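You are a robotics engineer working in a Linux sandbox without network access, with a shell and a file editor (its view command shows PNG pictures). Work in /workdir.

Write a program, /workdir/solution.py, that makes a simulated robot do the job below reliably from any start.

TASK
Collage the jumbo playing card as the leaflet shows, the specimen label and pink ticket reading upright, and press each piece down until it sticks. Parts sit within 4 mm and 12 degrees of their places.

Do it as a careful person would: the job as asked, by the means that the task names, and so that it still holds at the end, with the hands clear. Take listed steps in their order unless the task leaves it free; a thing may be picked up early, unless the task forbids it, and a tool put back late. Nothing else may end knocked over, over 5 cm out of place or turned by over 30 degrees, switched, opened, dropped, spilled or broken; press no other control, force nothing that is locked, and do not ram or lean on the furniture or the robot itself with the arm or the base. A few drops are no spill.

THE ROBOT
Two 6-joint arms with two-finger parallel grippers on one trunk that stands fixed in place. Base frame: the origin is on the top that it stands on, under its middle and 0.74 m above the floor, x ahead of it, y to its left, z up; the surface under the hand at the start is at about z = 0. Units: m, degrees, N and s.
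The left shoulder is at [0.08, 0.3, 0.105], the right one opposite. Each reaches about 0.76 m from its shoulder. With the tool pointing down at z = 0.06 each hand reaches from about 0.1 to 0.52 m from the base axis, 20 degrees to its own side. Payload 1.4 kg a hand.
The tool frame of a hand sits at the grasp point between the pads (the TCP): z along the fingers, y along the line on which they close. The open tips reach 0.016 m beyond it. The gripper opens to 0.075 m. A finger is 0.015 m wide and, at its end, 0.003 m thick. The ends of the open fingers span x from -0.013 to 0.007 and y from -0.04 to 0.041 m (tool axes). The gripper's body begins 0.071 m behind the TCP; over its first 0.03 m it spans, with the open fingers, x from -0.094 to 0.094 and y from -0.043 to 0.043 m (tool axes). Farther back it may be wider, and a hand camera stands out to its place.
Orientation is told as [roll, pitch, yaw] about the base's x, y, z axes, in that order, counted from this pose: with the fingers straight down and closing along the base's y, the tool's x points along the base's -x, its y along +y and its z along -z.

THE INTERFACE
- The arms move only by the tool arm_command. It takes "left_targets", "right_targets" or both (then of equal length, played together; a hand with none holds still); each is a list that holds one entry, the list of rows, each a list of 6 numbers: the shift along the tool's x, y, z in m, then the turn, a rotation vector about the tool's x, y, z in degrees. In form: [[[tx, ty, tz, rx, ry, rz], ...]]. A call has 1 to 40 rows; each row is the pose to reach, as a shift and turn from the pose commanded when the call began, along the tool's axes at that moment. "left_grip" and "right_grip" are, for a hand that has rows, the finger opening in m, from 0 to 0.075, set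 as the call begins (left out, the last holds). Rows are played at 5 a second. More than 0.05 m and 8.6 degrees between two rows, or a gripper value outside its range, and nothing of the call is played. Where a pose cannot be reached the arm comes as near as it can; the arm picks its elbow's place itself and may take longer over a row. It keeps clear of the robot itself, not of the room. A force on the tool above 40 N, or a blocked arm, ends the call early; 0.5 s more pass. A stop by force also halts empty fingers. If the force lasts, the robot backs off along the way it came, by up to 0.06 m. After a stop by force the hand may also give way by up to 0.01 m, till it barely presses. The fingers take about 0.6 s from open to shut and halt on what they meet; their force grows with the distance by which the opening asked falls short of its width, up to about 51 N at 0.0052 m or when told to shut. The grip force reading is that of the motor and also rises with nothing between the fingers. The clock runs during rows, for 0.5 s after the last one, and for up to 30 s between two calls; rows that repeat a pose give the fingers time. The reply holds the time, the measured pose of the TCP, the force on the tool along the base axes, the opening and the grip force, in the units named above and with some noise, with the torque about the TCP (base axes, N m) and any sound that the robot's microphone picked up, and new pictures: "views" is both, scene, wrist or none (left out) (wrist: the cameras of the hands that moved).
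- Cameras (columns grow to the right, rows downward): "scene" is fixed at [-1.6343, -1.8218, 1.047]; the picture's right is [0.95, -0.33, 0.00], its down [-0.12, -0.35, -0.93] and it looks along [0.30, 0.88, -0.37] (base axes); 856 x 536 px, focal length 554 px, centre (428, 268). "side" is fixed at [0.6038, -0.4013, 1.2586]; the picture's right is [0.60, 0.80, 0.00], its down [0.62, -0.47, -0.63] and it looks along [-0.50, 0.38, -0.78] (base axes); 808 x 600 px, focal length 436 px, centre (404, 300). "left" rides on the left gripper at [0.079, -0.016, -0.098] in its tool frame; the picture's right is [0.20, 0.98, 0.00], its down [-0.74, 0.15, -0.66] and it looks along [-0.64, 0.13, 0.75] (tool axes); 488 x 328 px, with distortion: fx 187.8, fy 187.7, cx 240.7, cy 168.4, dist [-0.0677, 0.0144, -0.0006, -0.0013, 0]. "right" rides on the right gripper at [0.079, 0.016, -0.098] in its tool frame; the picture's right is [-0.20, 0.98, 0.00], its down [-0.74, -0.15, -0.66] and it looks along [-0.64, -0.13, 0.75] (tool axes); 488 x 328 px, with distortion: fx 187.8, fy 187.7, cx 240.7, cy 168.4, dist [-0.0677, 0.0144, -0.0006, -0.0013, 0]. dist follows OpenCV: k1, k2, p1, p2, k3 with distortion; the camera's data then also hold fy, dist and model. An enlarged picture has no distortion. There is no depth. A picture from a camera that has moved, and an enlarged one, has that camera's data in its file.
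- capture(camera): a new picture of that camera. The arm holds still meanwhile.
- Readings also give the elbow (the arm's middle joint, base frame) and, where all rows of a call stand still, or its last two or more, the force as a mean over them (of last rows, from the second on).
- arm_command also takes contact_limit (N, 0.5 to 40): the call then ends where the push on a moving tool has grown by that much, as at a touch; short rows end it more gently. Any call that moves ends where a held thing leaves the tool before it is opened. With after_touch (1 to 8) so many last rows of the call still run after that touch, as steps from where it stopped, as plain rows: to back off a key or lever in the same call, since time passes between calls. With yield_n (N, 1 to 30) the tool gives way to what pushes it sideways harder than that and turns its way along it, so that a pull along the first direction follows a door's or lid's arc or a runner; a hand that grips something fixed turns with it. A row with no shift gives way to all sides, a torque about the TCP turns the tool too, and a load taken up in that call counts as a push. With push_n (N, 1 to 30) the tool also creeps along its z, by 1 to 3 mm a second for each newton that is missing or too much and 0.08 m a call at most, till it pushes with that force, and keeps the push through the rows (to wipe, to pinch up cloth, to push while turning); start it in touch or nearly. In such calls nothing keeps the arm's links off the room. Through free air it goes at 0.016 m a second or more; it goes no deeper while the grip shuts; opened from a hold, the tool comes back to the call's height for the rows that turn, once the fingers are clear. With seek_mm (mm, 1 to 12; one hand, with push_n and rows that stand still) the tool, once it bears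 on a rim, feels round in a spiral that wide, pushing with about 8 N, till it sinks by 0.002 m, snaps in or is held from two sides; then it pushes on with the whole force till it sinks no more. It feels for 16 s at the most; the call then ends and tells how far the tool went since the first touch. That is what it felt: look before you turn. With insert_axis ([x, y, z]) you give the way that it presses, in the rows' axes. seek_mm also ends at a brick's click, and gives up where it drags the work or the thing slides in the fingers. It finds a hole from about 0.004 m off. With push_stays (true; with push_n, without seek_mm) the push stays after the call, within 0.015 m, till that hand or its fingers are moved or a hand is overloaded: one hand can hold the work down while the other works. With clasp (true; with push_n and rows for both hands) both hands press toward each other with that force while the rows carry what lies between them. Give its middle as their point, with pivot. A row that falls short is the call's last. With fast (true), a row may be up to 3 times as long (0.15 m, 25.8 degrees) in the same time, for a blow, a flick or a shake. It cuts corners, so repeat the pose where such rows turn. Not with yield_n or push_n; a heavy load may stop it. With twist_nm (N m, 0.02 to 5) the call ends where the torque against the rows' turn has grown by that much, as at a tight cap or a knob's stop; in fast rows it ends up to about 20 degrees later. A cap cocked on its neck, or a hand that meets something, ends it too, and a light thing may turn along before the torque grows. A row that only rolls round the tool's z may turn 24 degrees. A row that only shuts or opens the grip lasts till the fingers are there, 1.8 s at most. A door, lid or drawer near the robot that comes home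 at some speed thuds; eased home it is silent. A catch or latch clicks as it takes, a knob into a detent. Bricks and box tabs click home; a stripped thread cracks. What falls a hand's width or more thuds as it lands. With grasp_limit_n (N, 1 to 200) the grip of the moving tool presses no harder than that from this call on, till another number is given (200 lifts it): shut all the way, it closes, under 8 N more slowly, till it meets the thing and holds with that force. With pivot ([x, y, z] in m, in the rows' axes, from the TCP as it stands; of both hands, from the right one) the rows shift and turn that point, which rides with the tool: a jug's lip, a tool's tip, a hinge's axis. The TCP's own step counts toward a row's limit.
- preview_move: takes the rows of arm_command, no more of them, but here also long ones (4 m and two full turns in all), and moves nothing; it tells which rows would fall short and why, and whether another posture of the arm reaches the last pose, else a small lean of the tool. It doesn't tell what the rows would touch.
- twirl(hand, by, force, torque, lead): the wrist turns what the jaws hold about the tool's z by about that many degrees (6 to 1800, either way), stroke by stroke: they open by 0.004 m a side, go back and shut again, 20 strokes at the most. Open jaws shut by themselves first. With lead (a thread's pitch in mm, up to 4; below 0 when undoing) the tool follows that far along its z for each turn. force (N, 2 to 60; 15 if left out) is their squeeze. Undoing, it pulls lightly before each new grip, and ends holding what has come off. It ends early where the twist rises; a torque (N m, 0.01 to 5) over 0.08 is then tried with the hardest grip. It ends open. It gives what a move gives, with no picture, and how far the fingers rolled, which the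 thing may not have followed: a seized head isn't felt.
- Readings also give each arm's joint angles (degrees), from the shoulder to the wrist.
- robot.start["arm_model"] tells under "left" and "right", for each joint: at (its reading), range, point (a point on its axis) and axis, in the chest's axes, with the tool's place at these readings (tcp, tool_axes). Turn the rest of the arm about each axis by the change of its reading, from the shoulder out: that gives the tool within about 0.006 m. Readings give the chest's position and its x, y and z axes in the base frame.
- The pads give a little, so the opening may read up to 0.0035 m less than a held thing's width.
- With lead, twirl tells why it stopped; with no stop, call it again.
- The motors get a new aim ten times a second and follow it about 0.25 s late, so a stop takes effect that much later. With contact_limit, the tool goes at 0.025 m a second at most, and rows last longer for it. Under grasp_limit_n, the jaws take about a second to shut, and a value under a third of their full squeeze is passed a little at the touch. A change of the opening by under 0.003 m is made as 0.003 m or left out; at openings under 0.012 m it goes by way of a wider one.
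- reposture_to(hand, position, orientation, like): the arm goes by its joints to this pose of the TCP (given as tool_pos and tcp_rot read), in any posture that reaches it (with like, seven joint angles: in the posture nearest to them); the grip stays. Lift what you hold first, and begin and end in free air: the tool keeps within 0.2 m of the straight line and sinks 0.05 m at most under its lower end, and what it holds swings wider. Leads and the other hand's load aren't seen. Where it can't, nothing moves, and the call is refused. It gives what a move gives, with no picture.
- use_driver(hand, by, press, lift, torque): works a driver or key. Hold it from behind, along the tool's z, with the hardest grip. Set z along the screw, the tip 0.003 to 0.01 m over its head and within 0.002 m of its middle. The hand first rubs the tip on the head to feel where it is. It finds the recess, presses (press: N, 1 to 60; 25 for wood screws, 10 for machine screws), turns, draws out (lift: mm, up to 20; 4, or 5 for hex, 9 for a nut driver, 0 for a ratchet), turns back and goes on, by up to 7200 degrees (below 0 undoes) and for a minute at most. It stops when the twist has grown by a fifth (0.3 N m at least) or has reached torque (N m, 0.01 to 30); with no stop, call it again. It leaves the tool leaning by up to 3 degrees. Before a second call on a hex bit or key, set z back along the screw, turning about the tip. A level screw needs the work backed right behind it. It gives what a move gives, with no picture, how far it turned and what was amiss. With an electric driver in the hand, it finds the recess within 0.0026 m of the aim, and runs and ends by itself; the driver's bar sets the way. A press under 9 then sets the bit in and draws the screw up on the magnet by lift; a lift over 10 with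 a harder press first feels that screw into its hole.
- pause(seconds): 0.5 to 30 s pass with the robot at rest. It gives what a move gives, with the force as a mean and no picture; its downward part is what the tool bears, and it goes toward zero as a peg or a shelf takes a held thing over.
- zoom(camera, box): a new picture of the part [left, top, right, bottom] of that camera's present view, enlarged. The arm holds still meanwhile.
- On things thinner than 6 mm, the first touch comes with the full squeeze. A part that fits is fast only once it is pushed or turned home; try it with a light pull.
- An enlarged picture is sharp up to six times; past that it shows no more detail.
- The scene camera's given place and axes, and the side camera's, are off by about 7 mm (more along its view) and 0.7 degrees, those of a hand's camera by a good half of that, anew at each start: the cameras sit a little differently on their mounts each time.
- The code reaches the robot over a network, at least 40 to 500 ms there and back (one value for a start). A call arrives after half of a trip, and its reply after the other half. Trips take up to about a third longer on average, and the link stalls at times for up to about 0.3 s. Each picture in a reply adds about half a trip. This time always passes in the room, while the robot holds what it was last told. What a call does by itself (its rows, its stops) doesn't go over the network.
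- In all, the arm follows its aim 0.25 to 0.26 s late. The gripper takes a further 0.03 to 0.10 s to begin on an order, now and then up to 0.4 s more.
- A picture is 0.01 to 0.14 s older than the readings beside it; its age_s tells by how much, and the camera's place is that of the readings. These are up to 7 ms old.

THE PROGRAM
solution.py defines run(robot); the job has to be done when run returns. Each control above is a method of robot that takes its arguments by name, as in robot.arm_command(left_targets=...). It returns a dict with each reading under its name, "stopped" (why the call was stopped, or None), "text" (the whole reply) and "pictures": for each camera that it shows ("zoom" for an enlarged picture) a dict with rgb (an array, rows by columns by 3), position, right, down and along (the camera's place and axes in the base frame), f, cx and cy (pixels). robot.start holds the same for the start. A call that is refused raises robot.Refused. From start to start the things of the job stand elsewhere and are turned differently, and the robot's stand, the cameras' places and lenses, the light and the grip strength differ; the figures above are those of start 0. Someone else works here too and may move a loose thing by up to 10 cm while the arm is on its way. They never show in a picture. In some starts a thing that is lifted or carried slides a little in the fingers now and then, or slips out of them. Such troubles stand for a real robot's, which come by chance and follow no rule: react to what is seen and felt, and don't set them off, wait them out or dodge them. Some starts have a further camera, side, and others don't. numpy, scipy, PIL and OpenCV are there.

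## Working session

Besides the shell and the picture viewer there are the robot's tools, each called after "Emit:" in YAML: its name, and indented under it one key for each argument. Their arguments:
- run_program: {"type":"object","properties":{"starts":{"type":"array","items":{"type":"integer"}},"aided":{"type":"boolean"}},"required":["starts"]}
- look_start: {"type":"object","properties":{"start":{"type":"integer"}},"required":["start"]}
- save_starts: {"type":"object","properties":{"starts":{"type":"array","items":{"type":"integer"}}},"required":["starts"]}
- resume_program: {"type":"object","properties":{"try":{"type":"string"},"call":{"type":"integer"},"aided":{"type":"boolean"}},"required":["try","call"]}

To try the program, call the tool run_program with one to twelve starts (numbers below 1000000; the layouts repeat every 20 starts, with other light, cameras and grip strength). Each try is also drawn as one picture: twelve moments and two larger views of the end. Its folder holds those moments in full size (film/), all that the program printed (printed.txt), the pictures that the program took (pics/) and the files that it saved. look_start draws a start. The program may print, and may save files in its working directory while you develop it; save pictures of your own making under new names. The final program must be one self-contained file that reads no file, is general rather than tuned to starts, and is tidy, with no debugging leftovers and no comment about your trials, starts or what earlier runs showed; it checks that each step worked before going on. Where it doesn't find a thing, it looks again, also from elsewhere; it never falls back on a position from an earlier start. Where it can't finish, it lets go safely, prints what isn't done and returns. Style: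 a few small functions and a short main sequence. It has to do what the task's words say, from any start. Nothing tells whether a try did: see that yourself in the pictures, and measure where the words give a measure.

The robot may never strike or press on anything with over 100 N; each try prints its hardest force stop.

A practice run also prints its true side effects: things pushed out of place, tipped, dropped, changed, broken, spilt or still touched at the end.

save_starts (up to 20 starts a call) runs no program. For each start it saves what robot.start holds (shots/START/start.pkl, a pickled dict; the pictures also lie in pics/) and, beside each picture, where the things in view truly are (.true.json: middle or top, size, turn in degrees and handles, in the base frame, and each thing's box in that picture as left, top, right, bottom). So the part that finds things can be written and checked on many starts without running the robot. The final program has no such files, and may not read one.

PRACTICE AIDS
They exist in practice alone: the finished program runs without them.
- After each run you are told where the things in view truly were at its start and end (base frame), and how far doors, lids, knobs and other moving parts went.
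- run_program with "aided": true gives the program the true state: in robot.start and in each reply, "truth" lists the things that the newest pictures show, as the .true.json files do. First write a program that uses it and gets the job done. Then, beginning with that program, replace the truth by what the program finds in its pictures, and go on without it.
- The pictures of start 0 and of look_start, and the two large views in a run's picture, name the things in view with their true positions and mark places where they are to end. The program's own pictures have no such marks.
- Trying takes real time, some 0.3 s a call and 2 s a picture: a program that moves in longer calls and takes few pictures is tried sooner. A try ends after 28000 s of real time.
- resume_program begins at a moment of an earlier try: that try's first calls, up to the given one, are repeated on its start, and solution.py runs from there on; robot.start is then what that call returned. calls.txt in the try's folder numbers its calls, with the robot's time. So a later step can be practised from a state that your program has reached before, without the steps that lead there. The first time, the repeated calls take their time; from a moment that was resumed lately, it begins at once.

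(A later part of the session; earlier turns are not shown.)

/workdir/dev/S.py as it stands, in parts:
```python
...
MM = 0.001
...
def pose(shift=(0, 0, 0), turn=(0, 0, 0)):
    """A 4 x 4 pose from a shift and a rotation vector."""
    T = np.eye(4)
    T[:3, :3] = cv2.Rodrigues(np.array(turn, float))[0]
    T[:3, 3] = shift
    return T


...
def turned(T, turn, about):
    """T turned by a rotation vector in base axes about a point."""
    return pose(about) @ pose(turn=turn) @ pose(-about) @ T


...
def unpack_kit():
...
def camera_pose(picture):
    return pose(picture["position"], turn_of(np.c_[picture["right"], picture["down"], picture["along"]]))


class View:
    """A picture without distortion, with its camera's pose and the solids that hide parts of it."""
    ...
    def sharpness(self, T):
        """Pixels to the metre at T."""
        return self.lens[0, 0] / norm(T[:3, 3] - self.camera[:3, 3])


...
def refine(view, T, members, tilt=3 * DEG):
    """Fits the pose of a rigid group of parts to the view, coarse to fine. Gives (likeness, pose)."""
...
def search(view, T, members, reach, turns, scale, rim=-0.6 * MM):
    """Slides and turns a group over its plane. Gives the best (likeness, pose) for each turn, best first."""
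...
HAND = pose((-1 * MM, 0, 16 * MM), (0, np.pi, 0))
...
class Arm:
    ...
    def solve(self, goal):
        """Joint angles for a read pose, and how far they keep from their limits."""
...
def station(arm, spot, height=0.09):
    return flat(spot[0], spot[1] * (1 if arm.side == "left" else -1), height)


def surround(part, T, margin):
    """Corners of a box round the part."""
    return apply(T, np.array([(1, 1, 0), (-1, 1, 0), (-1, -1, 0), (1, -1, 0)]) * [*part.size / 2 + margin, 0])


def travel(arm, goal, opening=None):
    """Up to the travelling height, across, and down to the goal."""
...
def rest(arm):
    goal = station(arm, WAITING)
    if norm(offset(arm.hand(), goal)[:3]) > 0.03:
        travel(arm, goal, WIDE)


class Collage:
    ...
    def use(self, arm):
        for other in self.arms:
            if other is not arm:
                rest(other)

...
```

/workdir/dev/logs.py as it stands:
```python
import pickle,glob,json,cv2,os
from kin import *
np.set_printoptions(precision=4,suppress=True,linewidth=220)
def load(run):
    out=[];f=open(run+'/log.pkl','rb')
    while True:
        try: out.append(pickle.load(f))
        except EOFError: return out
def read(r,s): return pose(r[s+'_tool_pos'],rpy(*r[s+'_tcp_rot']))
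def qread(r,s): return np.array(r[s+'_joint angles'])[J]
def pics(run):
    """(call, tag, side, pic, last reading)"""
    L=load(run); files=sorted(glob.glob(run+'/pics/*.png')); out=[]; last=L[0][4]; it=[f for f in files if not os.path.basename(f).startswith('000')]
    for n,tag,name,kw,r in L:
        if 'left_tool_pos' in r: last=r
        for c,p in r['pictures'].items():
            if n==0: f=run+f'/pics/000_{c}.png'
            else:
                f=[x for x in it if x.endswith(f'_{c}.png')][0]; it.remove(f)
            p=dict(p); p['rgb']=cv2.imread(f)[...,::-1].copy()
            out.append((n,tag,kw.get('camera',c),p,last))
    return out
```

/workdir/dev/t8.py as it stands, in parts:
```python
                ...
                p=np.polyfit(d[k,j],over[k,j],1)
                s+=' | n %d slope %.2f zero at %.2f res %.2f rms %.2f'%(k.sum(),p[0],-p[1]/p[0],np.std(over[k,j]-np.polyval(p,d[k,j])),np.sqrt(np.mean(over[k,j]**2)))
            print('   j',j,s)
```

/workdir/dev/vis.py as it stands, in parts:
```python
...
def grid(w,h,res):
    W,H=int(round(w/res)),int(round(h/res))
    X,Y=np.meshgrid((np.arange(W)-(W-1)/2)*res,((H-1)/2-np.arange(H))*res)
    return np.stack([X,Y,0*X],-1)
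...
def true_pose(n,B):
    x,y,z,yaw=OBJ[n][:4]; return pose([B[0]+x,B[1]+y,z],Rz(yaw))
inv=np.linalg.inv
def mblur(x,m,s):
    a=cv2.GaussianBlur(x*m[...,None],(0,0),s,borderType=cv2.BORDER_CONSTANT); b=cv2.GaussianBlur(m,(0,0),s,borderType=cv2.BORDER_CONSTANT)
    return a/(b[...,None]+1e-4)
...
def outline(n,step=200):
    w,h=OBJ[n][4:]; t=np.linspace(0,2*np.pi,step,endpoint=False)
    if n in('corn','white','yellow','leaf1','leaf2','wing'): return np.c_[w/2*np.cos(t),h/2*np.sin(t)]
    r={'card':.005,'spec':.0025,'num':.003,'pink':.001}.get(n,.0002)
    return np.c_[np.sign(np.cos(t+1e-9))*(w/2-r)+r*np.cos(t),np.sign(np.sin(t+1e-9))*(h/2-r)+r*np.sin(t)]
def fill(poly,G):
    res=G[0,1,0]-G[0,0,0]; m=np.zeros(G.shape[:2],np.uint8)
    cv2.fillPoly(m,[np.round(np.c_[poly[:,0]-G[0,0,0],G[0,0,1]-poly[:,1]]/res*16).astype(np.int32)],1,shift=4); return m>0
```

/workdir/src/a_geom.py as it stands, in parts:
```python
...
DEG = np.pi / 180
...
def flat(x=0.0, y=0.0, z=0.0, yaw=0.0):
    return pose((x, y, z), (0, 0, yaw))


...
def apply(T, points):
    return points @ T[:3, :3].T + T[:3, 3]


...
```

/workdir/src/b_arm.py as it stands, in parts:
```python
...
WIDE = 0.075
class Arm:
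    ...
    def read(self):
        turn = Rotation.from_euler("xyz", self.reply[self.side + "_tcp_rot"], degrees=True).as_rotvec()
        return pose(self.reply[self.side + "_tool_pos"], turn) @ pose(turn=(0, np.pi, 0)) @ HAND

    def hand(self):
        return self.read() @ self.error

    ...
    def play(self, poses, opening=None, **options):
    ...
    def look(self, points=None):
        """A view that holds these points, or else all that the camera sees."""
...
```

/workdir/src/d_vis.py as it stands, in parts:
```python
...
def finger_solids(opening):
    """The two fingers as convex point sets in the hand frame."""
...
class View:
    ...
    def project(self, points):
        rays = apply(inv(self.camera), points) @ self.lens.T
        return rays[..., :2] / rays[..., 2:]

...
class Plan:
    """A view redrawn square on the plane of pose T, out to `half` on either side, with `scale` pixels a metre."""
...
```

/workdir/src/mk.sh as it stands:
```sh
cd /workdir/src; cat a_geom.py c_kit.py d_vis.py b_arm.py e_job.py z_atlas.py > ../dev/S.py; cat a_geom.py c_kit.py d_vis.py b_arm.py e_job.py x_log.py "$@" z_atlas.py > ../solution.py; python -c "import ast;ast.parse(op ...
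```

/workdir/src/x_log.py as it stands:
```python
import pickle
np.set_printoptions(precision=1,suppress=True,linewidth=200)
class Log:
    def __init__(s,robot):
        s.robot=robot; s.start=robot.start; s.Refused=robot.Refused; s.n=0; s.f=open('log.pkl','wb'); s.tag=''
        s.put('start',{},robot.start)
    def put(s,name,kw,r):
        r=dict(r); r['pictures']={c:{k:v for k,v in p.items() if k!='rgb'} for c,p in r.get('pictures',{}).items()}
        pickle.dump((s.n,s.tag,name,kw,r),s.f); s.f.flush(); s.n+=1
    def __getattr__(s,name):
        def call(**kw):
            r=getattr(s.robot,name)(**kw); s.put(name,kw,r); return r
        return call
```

View /tmp/a.png

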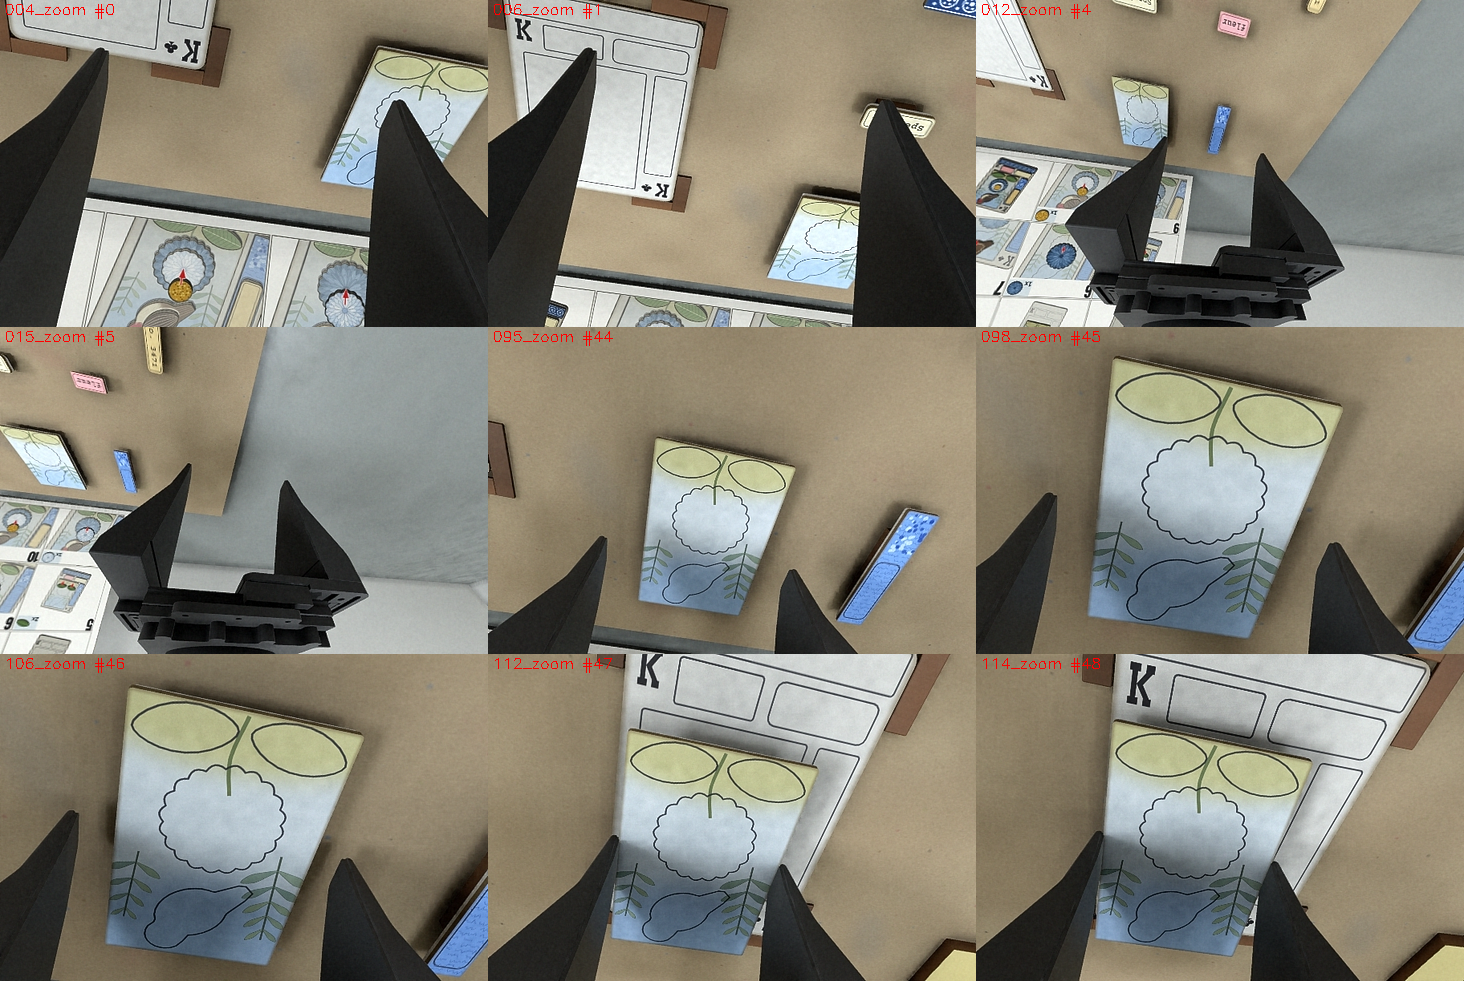

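```bash
cd /workdir/src; cat > x_t4.py <<'E'
PCS={'card':(0,0),'sky':(0.07,0.14),'strip':(0.07,0.23),'lace':(-0.1,0.165),'spec':(-0.035,0.14),'pink':(-0.035,0.22),'num':(-0.075,0.28),'finch':(0.085,-0.124),'corn':(0.085,-0.205),'leaf1':(-0.1,-0.195),'leaf2':(-0.1,-0.125),'wing':(-0.005,-0.125),'white':(-0.005,-0.195),'yellow':(-0.005,-0.26)}
def run(robot):
    robot=Log(robot); c=Collage(robot)
    P=dict(zip(['card','sky','lace','strip','pink','spec','leaf1','leaf2','corn','finch','wing','num','white','yellow'],[c.card]+c.parts))
    B=[t for t in robot.start['truth'] if 'card' in t['name']][0]; print(B); B=np.array(B.get('middle'))[:2]
    for arm in c.arms:
        c.use(arm); sg=1 if arm.side=='left' else -1
        for x,y in[(0.45,0.27),(0.34,0.27),(0.22,0.27),(0.22,0.08),(0.34,0.08),(0.44,0.08)]:
            robot.tag='go'; travel(arm,station(arm,(x,y),0.11),WIDE); arm.play([arm.aim]*2)
            robot.tag='wide'; arm.look()
            if y>0.2 or x<0.3: robot.tag='fing'; arm.look(apply(arm.hand(), np.vstack(finger_solids(0.075)[::2]) * 1.15))
        poses={'left':[(-0.06,0.2,0),(-0.02,0.25,0),(0.02,0.18,0),(0.1,0.19,0),(-0.05,0.17,-80),(0.03,0.04,0),(-0.01,0.02,0)],
               'right':[(-0.055,-0.16,0),(-0.075,-0.16,0),(0.035,-0.16,0),(0.035,-0.23,0),(0.12,-0.165,0),(-0.06,-0.15,85),(0.0,-0.2,85),(0.0,-0.12,85),(0.03,-0.2,-50),(0.05,-0.01,0)]}[arm.side]
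        for dx,dy,yaw in poses:
            robot.tag='go'; travel(arm,flat(B[0]+dx,B[1]+dy,0.032,yaw*DEG),WIDE); arm.play([arm.aim]*4)
            robot.tag='near'; v=arm.look()
            for n,(x,y) in PCS.items():
                T=flat(B[0]+x,B[1]+y,0.01*(n!='card'),0 if n=='num' else -90*DEG); u=v.project(T[:3,3]); d=norm(T[:3,3]-v.camera[:3,3])
                if d<0.225 and 10<u[0]<478 and 12<u[1]<230 and Plan(v,T,0.005,1000).clear.mean()>0.9:
                    robot.tag=n; arm.look(surround(P[n],T,0.012))
    for a in c.arms: rest(a)
E
sh mk.sh x_t4.py; python -c "
import json,glob
print(open(glob.glob('/workdir/shots/0/pics/*left*.true.json')[0]).read()[:600])"
```

```text
{"time_s": 0.0, "things": [{"name": "sky panel", "centre": [0.435, 0.16, 0.02], "size": [0.056, 0.084, 0.004], "yaw": -90.0, "tilt": 0, "foot_top_z": [0.018, 0.022], "box": [74, 64, 145, 146]}, {"name": "blue script strip", "centre": [0.435, 0.25, 0.02], "size": [0.015, 0.069, 0.004], "yaw": -90.0, "tilt": 0, "foot_top_z": [0.018, 0.022], "box": [186, 97, 203, 151]}, {"name": "lace border", "centre": [0.265, 0.185, 0.02], "size": [0.08, 0.012, 0.004], "yaw": -90.0, "tilt": 0, "foot_top_z": [0.018, 0.022]}, {"name": "specimen label", "centre": [0.33, 0.16, 0.02], "size": [0.034, 0.013, 0.004], 
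```

```bash
cd /workdir/src; sed -i "s/B.get('middle')/B['centre']/" x_t4.py; cat >> x_log.py <<'E'
import builtins
_dbg=[]
def print(*a,**k):
    if not _dbg: _dbg.append(open('dbg.txt','w'))
    builtins.print(*a,file=_dbg[0],flush=True,**k)
E
sh mk.sh x_t4.py
```

```text
(no output)
```

Emit:
run_program:
  starts: [0,11,5,10]
  aided: true

```text
start 0: the program ran to its end; ended at 143 s after 163 calls; force stops 0; side effects: none; picture: runs/013_start0/film.png
truly, at the start (base frame, m): sky panel middle [0.435, 0.16, 0.02], turned -90.0 degrees; blue script strip middle [0.435, 0.25, 0.02], turned -90.0 degrees; lace border middle [0.265, 0.185, 0.02], turned -90.0 degrees; specimen label middle [0.33, 0.16, 0.02], turned -90.0 degrees; pink ticket middle [0.33, 0.24, 0.02], turned -90.0 degrees; finch cutout middle [0.45, -0.104, 0.02], turned -90.0 degrees; large cornflower middle [0.45, -0.185, 0.02], turned -90.0 degrees; leaf cutout middle [0.265, -0.175, 0.02], turned -90.0 degrees; bird number label middle [0.29, 0.3, 0.02], turned 0.0 degrees; wing cutout middle [0.36, -0.105, 0.02], turned -70.0 degrees; small white flower middle [0.36, -0.175, 0.02], turned -90.0 degrees; yellow flower center middle [0.36, -0.24, 0.02], turned -90.0 degrees; king of clubs card middle [0.365, 0.02, 0.011], turned -90.0 degrees; collage project board middle [0.365, 0.02, 0.009], turned -90.0 degrees; collage leaflet middle [0.629, 0.03, 0.133], turned -90.0 degrees
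truly, at the end (base frame, m): sky panel middle [0.435, 0.16, 0.02], turned -90.0 degrees; blue script strip middle [0.435, 0.25, 0.02], turned -90.0 degrees; lace border middle [0.265, 0.185, 0.02], turned -90.0 degrees; specimen label middle [0.33, 0.16, 0.02], turned -90.0 degrees; pink ticket middle [0.33, 0.24, 0.02], turned -90.0 degrees; finch cutout middle [0.45, -0.104, 0.02], turned -90.0 degrees; large cornflower middle [0.45, -0.185, 0.02], turned -90.0 degrees; leaf cutout middle [0.265, -0.175, 0.02], turned -90.0 degrees; bird number label middle [0.29, 0.3, 0.02], turned 0.0 degrees; wing cutout middle [0.36, -0.105, 0.02], turned -70.0 degrees; small white flower middle [0.36, -0.175, 0.02], turned -90.0 degrees; yellow flower center middle [0.36, -0.24, 0.02], turned -90.0 degrees; king of clubs card middle [0.365, 0.02, 0.011], turned -90.0 degrees; collage project board middle [0.365, 0.02, 0.009], turned -90.0 degrees

start 11: the program ran to its end; ended at 151 s after 165 calls; force stops 0; side effects: none; picture: runs/013_start11/film.png
truly, at the start (base frame, m): sky panel middle [0.385, 0.16, 0.02], turned -90.0 degrees; blue script strip middle [0.385, 0.25, 0.02], turned -90.0 degrees; lace border middle [0.215, 0.185, 0.02], turned -90.0 degrees; finch cutout middle [0.4, -0.104, 0.02], turned -90.0 degrees; large cornflower middle [0.4, -0.185, 0.02], turned -90.0 degrees; small white flower middle [0.31, -0.175, 0.02], turned -90.0 degrees; king of clubs card middle [0.315, 0.02, 0.011], turned -90.0 degrees; collage project board middle [0.315, 0.02, 0.009], turned -90.0 degrees; collage leaflet middle [0.585, 0.02, 0.133], turned -90.0 degrees
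truly, at the end (base frame, m): sky panel middle [0.385, 0.16, 0.02], turned -90.0 degrees; blue script strip middle [0.385, 0.25, 0.02], turned -90.0 degrees; lace border middle [0.215, 0.185, 0.02], turned -90.0 degrees; large cornflower middle [0.4, -0.185, 0.02], turned -90.0 degrees; wing cutout middle [0.31, -0.105, 0.02], turned -70.0 degrees; small white flower middle [0.31, -0.175, 0.02], turned -90.0 degrees; yellow flower center middle [0.31, -0.24, 0.02], turned -90.0 degrees; king of clubs card middle [0.315, 0.02, 0.011], turned -90.0 degrees; collage project board middle [0.315, 0.02, 0.009], turned -90.0 degrees

start 5: the program ran to its end; ended at 205 s after 164 calls; force stops 0; side effects: none; picture: runs/013_start5/film.png
truly, at the start (base frame, m): sky panel middle [0.435, 0.11, 0.02], turned -90.0 degrees; blue script strip middle [0.435, 0.2, 0.02], turned -90.0 degrees; lace border middle [0.265, 0.135, 0.02], turned -90.0 degrees; specimen label middle [0.33, 0.11, 0.02], turned -90.0 degrees; pink ticket middle [0.33, 0.19, 0.02], turned -90.0 degrees; finch cutout middle [0.45, -0.154, 0.02], turned -90.0 degrees; large cornflower middle [0.45, -0.235, 0.02], turned -90.0 degrees; bird number label middle [0.29, 0.25, 0.02], turned 0.0 degrees; wing cutout middle [0.36, -0.155, 0.02], turned -70.0 degrees; small white flower middle [0.36, -0.225, 0.02], turned -90.0 degrees; yellow flower center middle [0.36, -0.29, 0.02], turned -90.0 degrees; king of clubs card middle [0.365, -0.03, 0.011], turned -90.0 degrees; collage project board middle [0.365, -0.03, 0.009], turned -90.0 degrees; collage leaflet middle [0.629, -0.036, 0.133], turned -90.0 degrees
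truly, at the end (base frame, m): sky panel middle [0.435, 0.11, 0.02], turned -90.0 degrees; blue script strip middle [0.435, 0.2, 0.02], turned -90.0 degrees; lace border middle [0.265, 0.135, 0.02], turned -90.0 degrees; specimen label middle [0.33, 0.11, 0.02], turned -90.0 degrees; pink ticket middle [0.33, 0.19, 0.02], turned -90.0 degrees; finch cutout middle [0.45, -0.154, 0.02], turned -90.0 degrees; large cornflower middle [0.45, -0.235, 0.02], turned -90.0 degrees; leaf cutout middle [0.265, -0.225, 0.02], turned -90.0 degrees; bird number label middle [0.29, 0.25, 0.02], turned 0.0 degrees; wing cutout middle [0.36, -0.155, 0.02], turned -70.0 degrees; small white flower middle [0.36, -0.225, 0.02], turned -90.0 degrees; yellow flower center middle [0.36, -0.29, 0.02], turned -90.0 degrees; king of clubs card middle [0.365, -0.03, 0.011], turned -90.0 degrees; collage project board middle [0.365, -0.03, 0.009], turned -90.0 degrees

start 10: the program ran to its end; ended at 143 s after 165 calls; force stops 0; side effects: none; picture: runs/013_start10/film.png
truly, at the start (base frame, m): sky panel middle [0.385, 0.21, 0.02], turned -90.0 degrees; blue script strip middle [0.385, 0.3, 0.02], turned -90.0 degrees; finch cutout middle [0.4, -0.054, 0.02], turned -90.0 degrees; large cornflower middle [0.4, -0.135, 0.02], turned -90.0 degrees; king of clubs card middle [0.315, 0.07, 0.011], turned -90.0 degrees; collage project board middle [0.315, 0.07, 0.009], turned -90.0 degrees; collage leaflet middle [0.585, 0.07, 0.133], turned -90.0 degrees; grooved wall middle [0.44, -0.264, -0.167], turned 90.0 degrees; theater project board middle [0.51, 0.07, -0.205], turned -90.0 degrees
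truly, at the end (base frame, m): sky panel middle [0.385, 0.21, 0.02], turned -90.0 degrees; blue script strip middle [0.385, 0.3, 0.02], turned -90.0 degrees; finch cutout middle [0.4, -0.054, 0.02], turned -90.0 degrees; large cornflower middle [0.4, -0.135, 0.02], turned -90.0 degrees; wing cutout middle [0.31, -0.055, 0.02], turned -70.0 degrees; yellow flower center middle [0.31, -0.19, 0.02], turned -90.0 degrees; grooved wall middle [0.44, -0.264, -0.167], turned 90.0 degrees; king of clubs card middle [0.315, 0.07, 0.011], turned -90.0 degrees; collage project board middle [0.315, 0.07, 0.009], turned -90.0 degrees
```

```bash
cd /workdir/dev; cat > ds.py <<'E'
import vis,time,pickle,sys,glob,os
import S
from S import *
np.set_printoptions(precision=2,suppress=True,linewidth=200)
NAMES=['card','sky','lace','strip','pink','spec','leaf1','leaf2','corn','finch','wing','num','white','yellow']
P=dict(zip(NAMES,unpack_kit()))
RUNS={'013_start0':(.365,.02),'013_start11':(.315,.02),'013_start5':(.365,-.03),'013_start10':(.315,.07)}
def data(run):
    """tag, side, picture, read hand, given mount, opening"""
    L=vis.load('../runs/'+run); st=L[0][4]
    gm={s:inv(vis.read(st,s)@HAND)@camera_pose(st['pictures'][s]) for s in('left','right')}
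    for n,t,c,p,r in vis.pics('../runs/'+run):
        if n: yield t,c,p,camera_pose(p)@inv(gm[c]),gm[c],r[c+'_width']
def mkview(p,hand,mount,w): return View(p,hand,mount,[apply(hand,s) for s in finger_solids(w)])
E
cat > ba1.py <<'E'
from ds import *
S.PRINT_SCALE=6/MM
TP,FIN=pickle.load(open(sys.argv[1],'rb'))
for n in NAMES:
    P[n].art=TP[n].astype('f') if n!='card' or 'tp6' not in sys.argv[1] else cv2.resize(P[n].art,None,fx=2,fy=2,interpolation=cv2.INTER_CUBIC)
old=pickle.load(open('st.pkl','rb')) if os.path.exists('st.pkl') else None
ST=[];obs=[];rs=np.random.RandomState(0);V=[]
for run,B in RUNS.items():
    for t,c,p,hand,gm,w in data(run):
        if t=='near': ST.append(dict(run=run,side=c,C=np.eye(4) if old is None else old[len(ST)]['C'],o=hand[:3,3]))
        if t not in P: continue
        v=mkview(p,hand,gm,w+0.003); k=len(ST)-1; T0=ST[k]['C']@vis.true_pose(t,B)
        if old is None:
            s,T=0,T0; f=search(v,T0,[(P[t],np.eye(4))],0.02,np.array([-6,-3,0,3,6])*DEG,min(16/P[t].radius,v.sharpness(T0)),1*MM)
            if f: T0=f[0][1]
        s,T=refine(v,T0,[(P[t],np.eye(4))],5*DEG); s,T=refine(v,T,[(P[t],np.eye(4))],5*DEG)
        if s<0.78: print('bad',run,k,t,round(s,2)); continue
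        Q=np.array([(1,0,0),(-1,0,0),(0,1,0),(0,-1,0),(.7,.7,0),(-.7,.7,0),(.7,-.7,0),(-.7,-.7,0)])*[*P[t].size*0.33,0]
        u=v.project(apply(T,Q)); ok=(u[:,0]>0)&(u[:,0]<488)&(u[:,1]>0)&(u[:,1]<327)
        Q=Q[ok]; u=u[ok]; obs.append((k,t,v.camera,v.lens,vis.true_pose(t,B),Q,u)); V.append((v,s))
cams=sorted({(s['run'],s['side']) for s in ST}); nS=len(ST); nP=len(NAMES)
def res1(o,d,h,fs):
    k,t,C,K,Tt,Q,u=o; Q=Q.copy(); Q[:,:2]+=Q[:,:2]@h[:4].reshape(2,2)+h[4:]
    X=apply(inv(C)@corr(k,d)@Tt,Q); X[:,:2]*=1+fs; X=X@K.T; return (X[:,:2]/X[:,2:]-u).ravel()
def corr(k,d): return pose(d[:3])@turned(np.eye(4),d[3:],ST[k]['o'])@ST[k]['C']
x=np.zeros(6*nS+6*nP+len(cams)); sig=np.r_[np.tile([.01]*3+[.05]*3,nS),np.tile([.03]*4+[.0002]*2,nP),[float(sys.argv[3])]*len(cams)]
for it in range(7):
    H=np.diag(1/sig**2); g=-x/sig**2; R=[]
    for o in obs:
        k,t=o[:2]; idx=np.r_[6*k+np.arange(6),6*nS+6*NAMES.index(t)+np.arange(6),6*nS+6*nP+cams.index((ST[k]['run'],ST[k]['side']))]
        f=lambda y:res1(o,y[:6],y[6:12],y[12]); r=f(x[idx]); J=approx_fprime(x[idx],f,1e-7); R.append(np.sqrt(np.mean(r**2)))
        w=1/0.3**2/(1+(R[-1]/max(0.6,100/4**it))**2); H[np.ix_(idx,idx)]+=w*J.T@J; g[idx]-=w*J.T@r
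    x+=np.linalg.solve(H,g)
print('median rms px',np.median(R),'90%',np.percentile(R,90),len(obs)); print('f',x[-len(cams):]*100)
for k in range(nS): ST[k]['C']=corr(k,x[6*k:6*k+6]); ST[k]['n']=sum(o[0]==k for o in obs)
new={}
for i,n in enumerate(NAMES):
    h=x[6*nS+6*i:6*nS+6*i+6]; sel=[j for j,o in enumerate(obs) if o[1]==n]
    print('%-7s'%n,len(sel),h[:4]*100,h[4:]*1e3,'rms %.2f'%np.median([R[j] for j in sel]),'like %.2f'%np.median([V[j][1] for j in sel]))
    acc=0;wt=0; Hh,Ww=TP[n].shape[:2]
    for j in sel:
        v=V[j][0]; k=obs[j][0]; T=ST[k]['C']@obs[j][4]
        if R[j]>0.7 or ST[k]['n']<3: continue
        G=vis.grid(Ww/6000,Hh/6000,1/6000); u=v.project(apply(T,G)).astype('f')
        im=cv2.remap(v.rgb,u,None,cv2.INTER_CUBIC,borderMode=cv2.BORDER_REPLICATE)
        clear=np.ones(v.rgb.shape[:2],np.uint8)
        for s in v.hiders: cv2.fillConvexPoly(clear,cv2.convexHull(v.project(s).round().astype(np.int32)),0)
        m=cv2.remap(cv2.erode(clear,np.ones((25,25)),borderValue=0),u,None,cv2.INTER_NEAREST).astype('f')
        face=vis.fill(FIN if n=='finch' else vis.outline(n),G); face=cv2.erode(face.astype('f'),np.ones((5,5)))
        if (m*face).sum()<500: continue
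        ref=TP[n].astype('f') if n!='card' else np.zeros_like(im)+[200,200,195]
        sg=25 if n!='card' else 30
        gain=vis.mblur(ref,m*face,sg)/(vis.mblur(im,m*face,sg)+1); gain=np.where(gain>0.05,gain,1).clip(0.3,4)
        ray=v.camera[:3,3]-T[:3,3]; w=(v.sharpness(T)*ray[2]/norm(ray))**4*(1-np.mean(im[face*m>0].max(1)>252))**3+1e-9
        m=cv2.GaussianBlur(m,(0,0),3)*m; acc=acc+im*gain*(m*w)[...,None]; wt=wt+m*w
    new[n]=np.where(wt[...,None]>0,acc/(wt[...,None]+1e-20),TP[n]).astype('f')
pickle.dump(ST,open('st.pkl','wb')); pickle.dump((new,FIN),open(sys.argv[2],'wb'))
E
rm -f st.pkl; time python ba1.py tp6.pkl tp7.pkl 0.00001 2>&1 | tail -32
```

```text
bad 013_start5 43 card 0.37
bad 013_start5 43 finch 0.68
bad 013_start5 46 leaf1 0.08
bad 013_start5 47 leaf1 0.15
bad 013_start5 47 leaf2 0.05
bad 013_start5 48 leaf2 0.01
bad 013_start5 49 leaf1 0.2
bad 013_start5 50 wing 0.15
bad 013_start10 53 strip 0.46
bad 013_start10 56 card 0.07
bad 013_start10 56 sky 0.66
bad 013_start10 63 leaf1 0.07
bad 013_start10 64 leaf1 -0.02
bad 013_start10 64 leaf2 0.04
bad 013_start10 65 leaf2 0.0
bad 013_start10 66 leaf1 0.11
median rms px 0.06733771751655107 90% 0.1582007397070539 223
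f [-0.  0.  0.  0. -0.  0.  0. -0.]
card    10 [0.18 0.04 0.   0.14] [0.16 0.05] rms 0.15 like 0.96
sky     13 [0.27 0.04 0.13 0.3 ] [0.06 0.05] rms 0.04 like 0.99
lace    9 [-0.09 -0.15  0.09  0.01] [-0.2  -0.04] rms 0.06 like 0.99
strip   12 [-0.64  0.08 -0.16 -0.2 ] [ 0.18 -0.11] rms 0.04 like 0.99
pink    16 [-0.13 -0.18 -0.21 -0.06] [-0.06 -0.02] rms 0.07 like 1.00
spec    20 [-0.11 -0.18  0.27  0.23] [-0.13 -0.13] rms 0.10 like 0.99
leaf1   8 [ 0.03  0.07 -0.09 -0.6 ] [0.   0.17] rms 0.15 like 0.99
leaf2   8 [-0.16  0.08 -0.03 -0.49] [0.05 0.09] rms 0.13 like 0.99
corn    22 [-0.28  0.45 -0.16 -0.1 ] [-0.08 -0.01] rms 0.05 like 0.99
finch   23 [-0.52  0.51 -0.49 -0.17] [ 0.16 -0.44] rms 0.06 like 0.99
wing    28 [ 0.15  0.15 -0.01 -0.28] [ 0.02 -0.05] rms 0.10 like 0.99
num     12 [-0.07 -0.21  0.35 -0.11] [0.14 0.12] rms 0.06 like 1.00
white   30 [ 0.07  0.18 -0.14  0.16] [0.02 0.07] rms 0.05 like 0.94
yellow  12 [-0.07  0.13 -0.14 -0.01] [-0.02  0.17] rms 0.07 like 0.99
real	0m47.846s
user	0m50.204s
sys	0m1.448s
```

```bash
cd /workdir; ls; ls src dev; cat src/mk.sh; cat src/a_geom.py src/c_kit.py
```

```text
dev
lst.py
pics
runs
shots
solution.py
src
start0
dev:
S.py
b1.py
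b2.py
b3.py
b4.py
b5.py
ba1.py
ds.py
e1.py
f1.py
kin.py
lib0.py
lib1.py
logs.py
mkatlas.py
o1.py
o2.py
r1.py
show.py
st.pkl
t1.py
t2.py
t3.py
t4.py
t5.py
t6.py
t7.py
t8.py
t9.py
tp0.pkl
tp1.pkl
tp2.pkl
tp3.pkl
tp4.pkl
tp5.pkl
tp6.pkl
tp7.pkl
v1.py
v2.py
v3.py
v4.py
views.pkl
vis.py

src:
a_geom.py
b_arm.py
c_kit.py
d_vis.py
e_job.py
mk.sh
x_log.py
x_t1.py
x_t2.py
x_t3.py
x_t4.py
z_atlas.py
cd /workdir/src; cat a_geom.py c_kit.py d_vis.py b_arm.py e_job.py z_atlas.py > ../dev/S.py; cat a_geom.py c_kit.py d_vis.py b_arm.py e_job.py x_log.py "$@" z_atlas.py > ../solution.py; python -c "import ast;ast.parse(open('../solution.py').read())"
import base64
import itertools

import cv2
import numpy as np
from numpy.linalg import inv, norm
from scipy.optimize import approx_fprime, least_squares
from scipy.spatial.transform import Rotation

MM = 0.001
DEG = np.pi / 180


class Trouble(Exception):
    """A step did not work."""


def pose(shift=(0, 0, 0), turn=(0, 0, 0)):
    """A 4 x 4 pose from a shift and a rotation vector."""
    T = np.eye(4)
    T[:3, :3] = cv2.Rodrigues(np.array(turn, float))[0]
    T[:3, 3] = shift
    return T


def flat(x=0.0, y=0.0, z=0.0, yaw=0.0):
    return pose((x, y, z), (0, 0, yaw))


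def turn_of(T):
    return Rotation.from_matrix(T[:3, :3]).as_rotvec()


def yaw_of(T):
    return np.arctan2(T[1, 0] - T[0, 1], T[0, 0] + T[1, 1])


def tilt_of(T):
    return np.arccos(np.clip(T[2, 2], -1, 1))


def apply(T, points):
    return points @ T[:3, :3].T + T[:3, 3]


def raised(T, height):
    return flat(z=height) @ T


def offset(T, goal):
    """The shift and the turn, in base axes, that take T to the goal."""
    return np.r_[goal[:3, 3] - T[:3, 3], turn_of(goal @ inv(T))]


def turned(T, turn, about):
    """T turned by a rotation vector in base axes about a point."""
    return pose(about) @ pose(turn=turn) @ pose(-about) @ T


THICK = 4 * MM
PRINT_SCALE, PRINT_RIM = 3 / MM, 2 * MM
ANY_WAY = range(0, 180, 18)
BIRD = [(-15.2, -13), (-9.2, -0.6), (-8, 3.5), (-5.1, 6.7), (1.7, 9), (3.1, 13.2), (5.9, 15.7), (9.4, 16.1),
        (13.4, 14.1), (15.4, 10), (15, 6.3), (13, 3.5), (13.4, -1), (12.2, -5.9), (8.2, -10), (2.9, -11.6),
        (-4.1, -11), (-12.4, -15.7)]

# The kit in the leaflet's order, in mm and degrees: name, shape, size, places on the card (right, up, turn),
# layer, the lines along which the fingers may close on it, and in how many turns the leaflet draws it alike.
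KIT = [
    ("playing card", "box", (85, 124), [(0, 0, 0)], 0, [], 1),
    ("sky panel", "box", (56, 84), [(8, 13, 0)], 1, [0], 1),
    ("lace border", "box", (80, 12), [(0, -54, 0)], 1, [90], 2),
    ("script strip", "box", (15, 69), [(-31.5, 5.5, 0)], 1, [0], 1),
    ("pink ticket", "box", (26, 13), [(13.5, -39, 0)], 1, [0, 90], 1),
    ("specimen label", "box", (34, 13), [(-21, -39, 0)], 1, [0, 90], 1),
    ("leaf", "oval", (25, 12), [(-6, -22.1, -8), (22, -22.1, 8)], 2, [90], 2),
    ("cornflower", "oval", (33, 33), [(8, 1.6, 0)], 2, ANY_WAY, 20),
    ("finch", "bird", (31, 32), [(8.3, 37, 0)], 2, [132], 1),
    ("wing", "oval", (20, 12), [(9, 35.5, 40)], 3, [90], 2),
    ("number label", "box", (38, 12), [(-31.6, 17.1, 90)], 2, [90], 2),
    ("white flower", "oval", (23, 23), [(8, 1.6, 0)], 3, ANY_WAY, 14),
    ("yellow centre", "oval", (13, 13), [(8, 1.6, 0)], 4, ANY_WAY, 20),
]


class Part:
    """A flat part. Its frame lies in the middle of its top: x to the print's right, y to the print's top."""

    def __init__(self, name, shape, size, place, layer, grips, alike, art):
        self.name, self.grips, self.alike, self.art = name, grips, alike, art
        self.size = np.array(size) * MM
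        self.place = flat(place[0] * MM, place[1] * MM, layer * THICK, place[2] * DEG)
        around = np.linspace(0, 2 * np.pi, 40, endpoint=False)
        outline = {"box": np.array([(1, 1), (-1, 1), (-1, -1), (1, -1)]) * self.size / 2,
                   "oval": np.c_[np.cos(around), np.sin(around)] * self.size / 2,
                   "bird": np.array(BIRD) * MM}[shape]
        self.outline = np.c_[outline, np.zeros(len(outline))]
        self.solid = np.vstack([self.outline, self.outline - (0, 0, THICK)])
        self.radius = norm(outline, axis=1).max()
        self.pose = None


def unpack_kit():
    sheet = cv2.imdecode(np.frombuffer(base64.b64decode(PRINTS), np.uint8), cv2.IMREAD_COLOR)[..., ::-1]
    parts, left = [], 0
    for name, shape, size, places, *rest in KIT:
        width, height = np.round((np.array(size) * MM + 2 * PRINT_RIM) * PRINT_SCALE).astype(int)
        art = sheet[:height, left:left + width].astype(np.float32)
        parts += [Part(name, shape, size, place, *rest, art) for place in places]
        left += width
    return parts
```

```bash
cd /workdir; cat src/d_vis.py
```

```text
GOOD = 0.65
LAST = []  #DEV
# Sections through a finger in mm: height, near and far edge, inner face, outer face at the near and far edge.
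FINGER = [(0, -6.2, 6, 0.1, 2.85, 2.3), (26.7, -6.3, 29, 0.8, 7.55, 4), (70, -6.4, 63.3, 3.5, 25.8, 26.2)]


def finger_solids(opening):
    """The two fingers as convex point sets in the hand frame."""
    solids = []
    for side in (1, -1):
        rings = [[(x * MM, side * (opening / 2 + y * MM), height * MM)
                  for x, y in ((near, inner), (far, inner), (near, outer_near), (far, outer_far))]
                 for height, near, far, inner, outer_near, outer_far in FINGER]
        solids += [np.array(lower + upper) for lower, upper in zip(rings, rings[1:])]
    return solids


def camera_pose(picture):
    return pose(picture["position"], turn_of(np.c_[picture["right"], picture["down"], picture["along"]]))


class View:
    """A picture without distortion, with its camera's pose and the solids that hide parts of it."""

    def __init__(self, picture, hand, mount, hiders):
        self.rgb, self.hand, self.camera, self.hiders = picture["rgb"].astype(np.float32), hand, hand @ mount, hiders
        f = picture["f"]
        self.lens = np.array([[f, 0, picture["cx"] - 0.5], [0, f, picture["cy"] - 0.5], [0, 0, 1]])

    def project(self, points):
        rays = apply(inv(self.camera), points) @ self.lens.T
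        return rays[..., :2] / rays[..., 2:]

    def sharpness(self, T):
        """Pixels to the metre at T."""
        return self.lens[0, 0] / norm(T[:3, 3] - self.camera[:3, 3])


class Plan:
    """A view redrawn square on the plane of pose T, out to `half` on either side, with `scale` pixels a metre."""

    def __init__(self, view, T, half, scale):
        self.view, self.T, self.scale = view, T, scale
        self.eye = apply(inv(T), view.camera[:3, 3])
        self.middle = np.ceil(np.ones(2) * half * scale)
        self.size = tuple((2 * self.middle + 1).astype(int))
        to_plane = np.array([[1, 0, -self.middle[0]], [0, -1, self.middle[1]], [0, 0, scale]])
        warp = view.lens @ (inv(view.camera) @ T)[:3, [0, 1, 3]] @ to_plane
        flags = cv2.INTER_LINEAR | cv2.WARP_INVERSE_MAP
        self.seen = cv2.warpPerspective(shrunk(view.rgb, view.sharpness(T) / scale), warp, self.size, flags=flags,
                                        borderMode=cv2.BORDER_REPLICATE)
        self.clear = cv2.warpPerspective(np.ones(view.rgb.shape[:2], np.uint8), warp, self.size, flags=flags)
        for solid in view.hiders:
            self.hide(self.clear, apply(inv(T), solid))

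    def pixels(self, points):
        rays = points - self.eye
        on_plane = self.eye[:2] + rays[:, :2] * (self.eye[2] / np.maximum(-rays[:, 2:], 5 * MM))
        return (on_plane * (1, -1) * self.scale + self.middle).astype(np.float32)

    def hide(self, mask, solid):
        hull = np.round(cv2.convexHull(self.pixels(solid))).astype(np.int32)
        cv2.fillConvexPoly(mask, hull, 0)
        cv2.polylines(mask, [hull], True, 0, max(1, round(1.6 * MM * self.scale)))

    def draw(self, members, rim):
        """How the (part, pose in T) pairs should look: colours, where they show, and their heights."""
        colours, heights = np.zeros_like(self.seen), np.zeros(self.clear.shape)
        shown = np.zeros_like(self.clear)
        for part, at in sorted(members, key=lambda member: member[1][2, 3]):
            corners = np.array([(0, 0, 0), (0.01, 0, 0), (0, 0.01, 0)])
            in_print = corners[:, :2] * (1, -1) * PRINT_SCALE + (np.array(part.art.shape[1::-1]) - 1) / 2
            warp = cv2.getAffineTransform(in_print.astype(np.float32), self.pixels(apply(at, corners)))
            art = cv2.warpAffine(shrunk(part.art, PRINT_SCALE / self.scale), warp, self.size,
                                 borderMode=cv2.BORDER_REPLICATE)
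            edge = [np.round(self.pixels(apply(at, part.outline)) * 16).astype(np.int32)]
            face = cv2.fillPoly(np.zeros_like(shown), edge, 1, shift=4)
            cv2.polylines(face, edge, True, int(rim > 0), max(1, round(2 * abs(rim) * self.scale)), shift=4)
            self.hide(shown, apply(at, part.solid))
            face = face > 0
            colours[face], heights[face], shown[face] = art[face], at[2, 3], 1
        return colours, shown, heights


def shrunk(image, factor):
    """The image smoothed for being sampled that many times more coarsely."""
    return cv2.GaussianBlur(image, (0, 0), 0.45 * np.sqrt(factor ** 2 - 1)) if factor > 1.2 else image


def pattern(image, mask):
    """The image's fine pattern within the mask, free of shading and colour cast."""
    weight = np.dstack([mask] * 3).astype(np.float32)
    fine, coarse = (cv2.GaussianBlur(np.sqrt(image + 8) * weight, (0, 0), sigma)
                    / (cv2.GaussianBlur(weight, (0, 0), sigma) + 1e-4) for sigma in (1.0, 3.5))
    detail = (fine - coarse) / (coarse + 1e-3)
    return detail / (detail[mask > 0].std() + 1e-6)


def extent(members):
    return abs(np.vstack([apply(at, part.outline) for part, at in members])[:, :2]).max(0) + 4 * MM


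def refine(view, T, members, tilt=3 * DEG):
    """Fits the pose of a rigid group of parts to the view, coarse to fine. Gives (likeness, pose)."""
    guess, half, likeness = T, extent(members), 0
    stiffness = np.diag([(6 * MM) ** -2] * 3 + [tilt ** -2] * 2 + [(5 * DEG) ** -2])
    finest = min(PRINT_SCALE, view.sharpness(T))
    for scale in np.geomspace(min(finest, 22 / half.max()), finest, 4).repeat(3):
        plan = Plan(view, T, half, scale)
        colours, shown, heights = plan.draw(members, rim=-0.6 * MM)
        mask = shown & plan.clear
        rows, columns = np.nonzero(cv2.erode(mask, np.ones((3, 3))))
        if len(rows) < max(20, 0.15 * shown.sum()):
            return 0, guess
        seen, model = pattern(plan.seen, mask), pattern(colours, mask)
        down, right = (slope[rows, columns] for slope in np.gradient((seen + model) * scale / 2, axis=(0, 1)))
        seen, model = seen[rows, columns], model[rows, columns]
        rays = np.c_[columns - plan.middle[0], plan.middle[1] - rows, 0 * rows] / scale - plan.eye
        points = plan.eye + rays * (1 - heights[rows, columns, None] / plan.eye[2])
        slopes = np.stack([right, -down, (right * rays[:, :1] - down * rays[:, 1:2]) / plan.eye[2]], axis=-1)
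        J = np.concatenate([slopes, np.cross(points[:, None], slopes)], axis=-1).reshape(-1, 6)
        weights = np.repeat(0.3 / (1 + 2 * np.mean((model - seen) ** 2, axis=1)), 3)
        moved = offset(np.eye(4), inv(guess) @ T)
        step = np.linalg.solve(J.T * weights @ J + stiffness, J.T * weights @ (model - seen).ravel() - stiffness @ moved)
        T = T @ pose(step[:3], step[3:])
        likeness = np.sum(seen * model) / (norm(seen) * norm(model) + 1e-9)
    return likeness, T


def search(view, T, members, reach, turns, scale, rim=-0.6 * MM):
    """Slides and turns a group over its plane. Gives the best (likeness, pose) for each turn, best first."""
    half, found = extent(members), []
    for turn in turns:
        turned = T @ flat(yaw=turn)
        near, wide = Plan(view, turned, half, scale), Plan(view, turned, half + reach, scale)
        colours, shown, _ = near.draw(members, rim)
        if reach < 0.03:
            shown &= near.clear
        if shown.sum() < 20:
            continue
        match = cv2.matchTemplate(np.sqrt(wide.seen), np.sqrt(colours), cv2.TM_CCOEFF_NORMED, mask=shown)
        in_sight = cv2.matchTemplate(wide.clear, shown, cv2.TM_CCORR) > 0.6 * shown.sum()
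        _, best, _, corner = cv2.minMaxLoc(np.where(in_sight & (abs(match) < 1), match, 0))
        shift = (corner + near.middle - wide.middle) * (1, -1) / scale
        found.append((best, turned @ flat(*shift)))
    return sorted(found, key=lambda item: -item[0])


def all_turns(part, scale):
    """Turns that lie about two pixels apart at the part's rim."""
    return np.linspace(0, 2 * np.pi, 4 * int(part.radius * scale * 0.7 + 1), endpoint=False)


def identify(view, part, guess, reach):
    """Finds a part near the guess, however it is turned. Gives (likeness, pose)."""
    members, tried = [(part, np.eye(4))], []
    for pixels, rim, within in ((12, 1.5 * MM, reach), (24, -0.6 * MM, 3 * MM)):
        scale = min(pixels / part.radius, view.sharpness(guess))
        found = search(view, guess, members, within, all_turns(part, scale), scale, rim)
        guess = found[0][1] if found else guess
    for _, T in found:
        if len(tried) < 4 and all(norm(turn_of(inv(T) @ other)) > 10 * DEG for _, other in tried):
            tried.append(refine(view, T, members))
    return max(tried, key=lambda item: item[0], default=(0, guess))


def track(view, guess, members, reach=6 * MM, tilt=3 * DEG):
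    """Finds a group close to where it is expected. Gives its pose or None."""
    scale = min(20 / extent(members).max(), view.sharpness(guess))
    scale = max(scale, 1 / MM)
    likeness, T = refine(view, guess, members, tilt)
    if likeness < 0.85:
        for _, near in search(view, guess, members, reach, np.array([0, -5, 5]) * DEG, scale)[:2]:
            likeness, T = max((likeness, T), refine(view, near, members, tilt), key=lambda item: item[0])
    LAST.append(round(float(likeness), 2))  #DEV
    return T if likeness > GOOD else None
```

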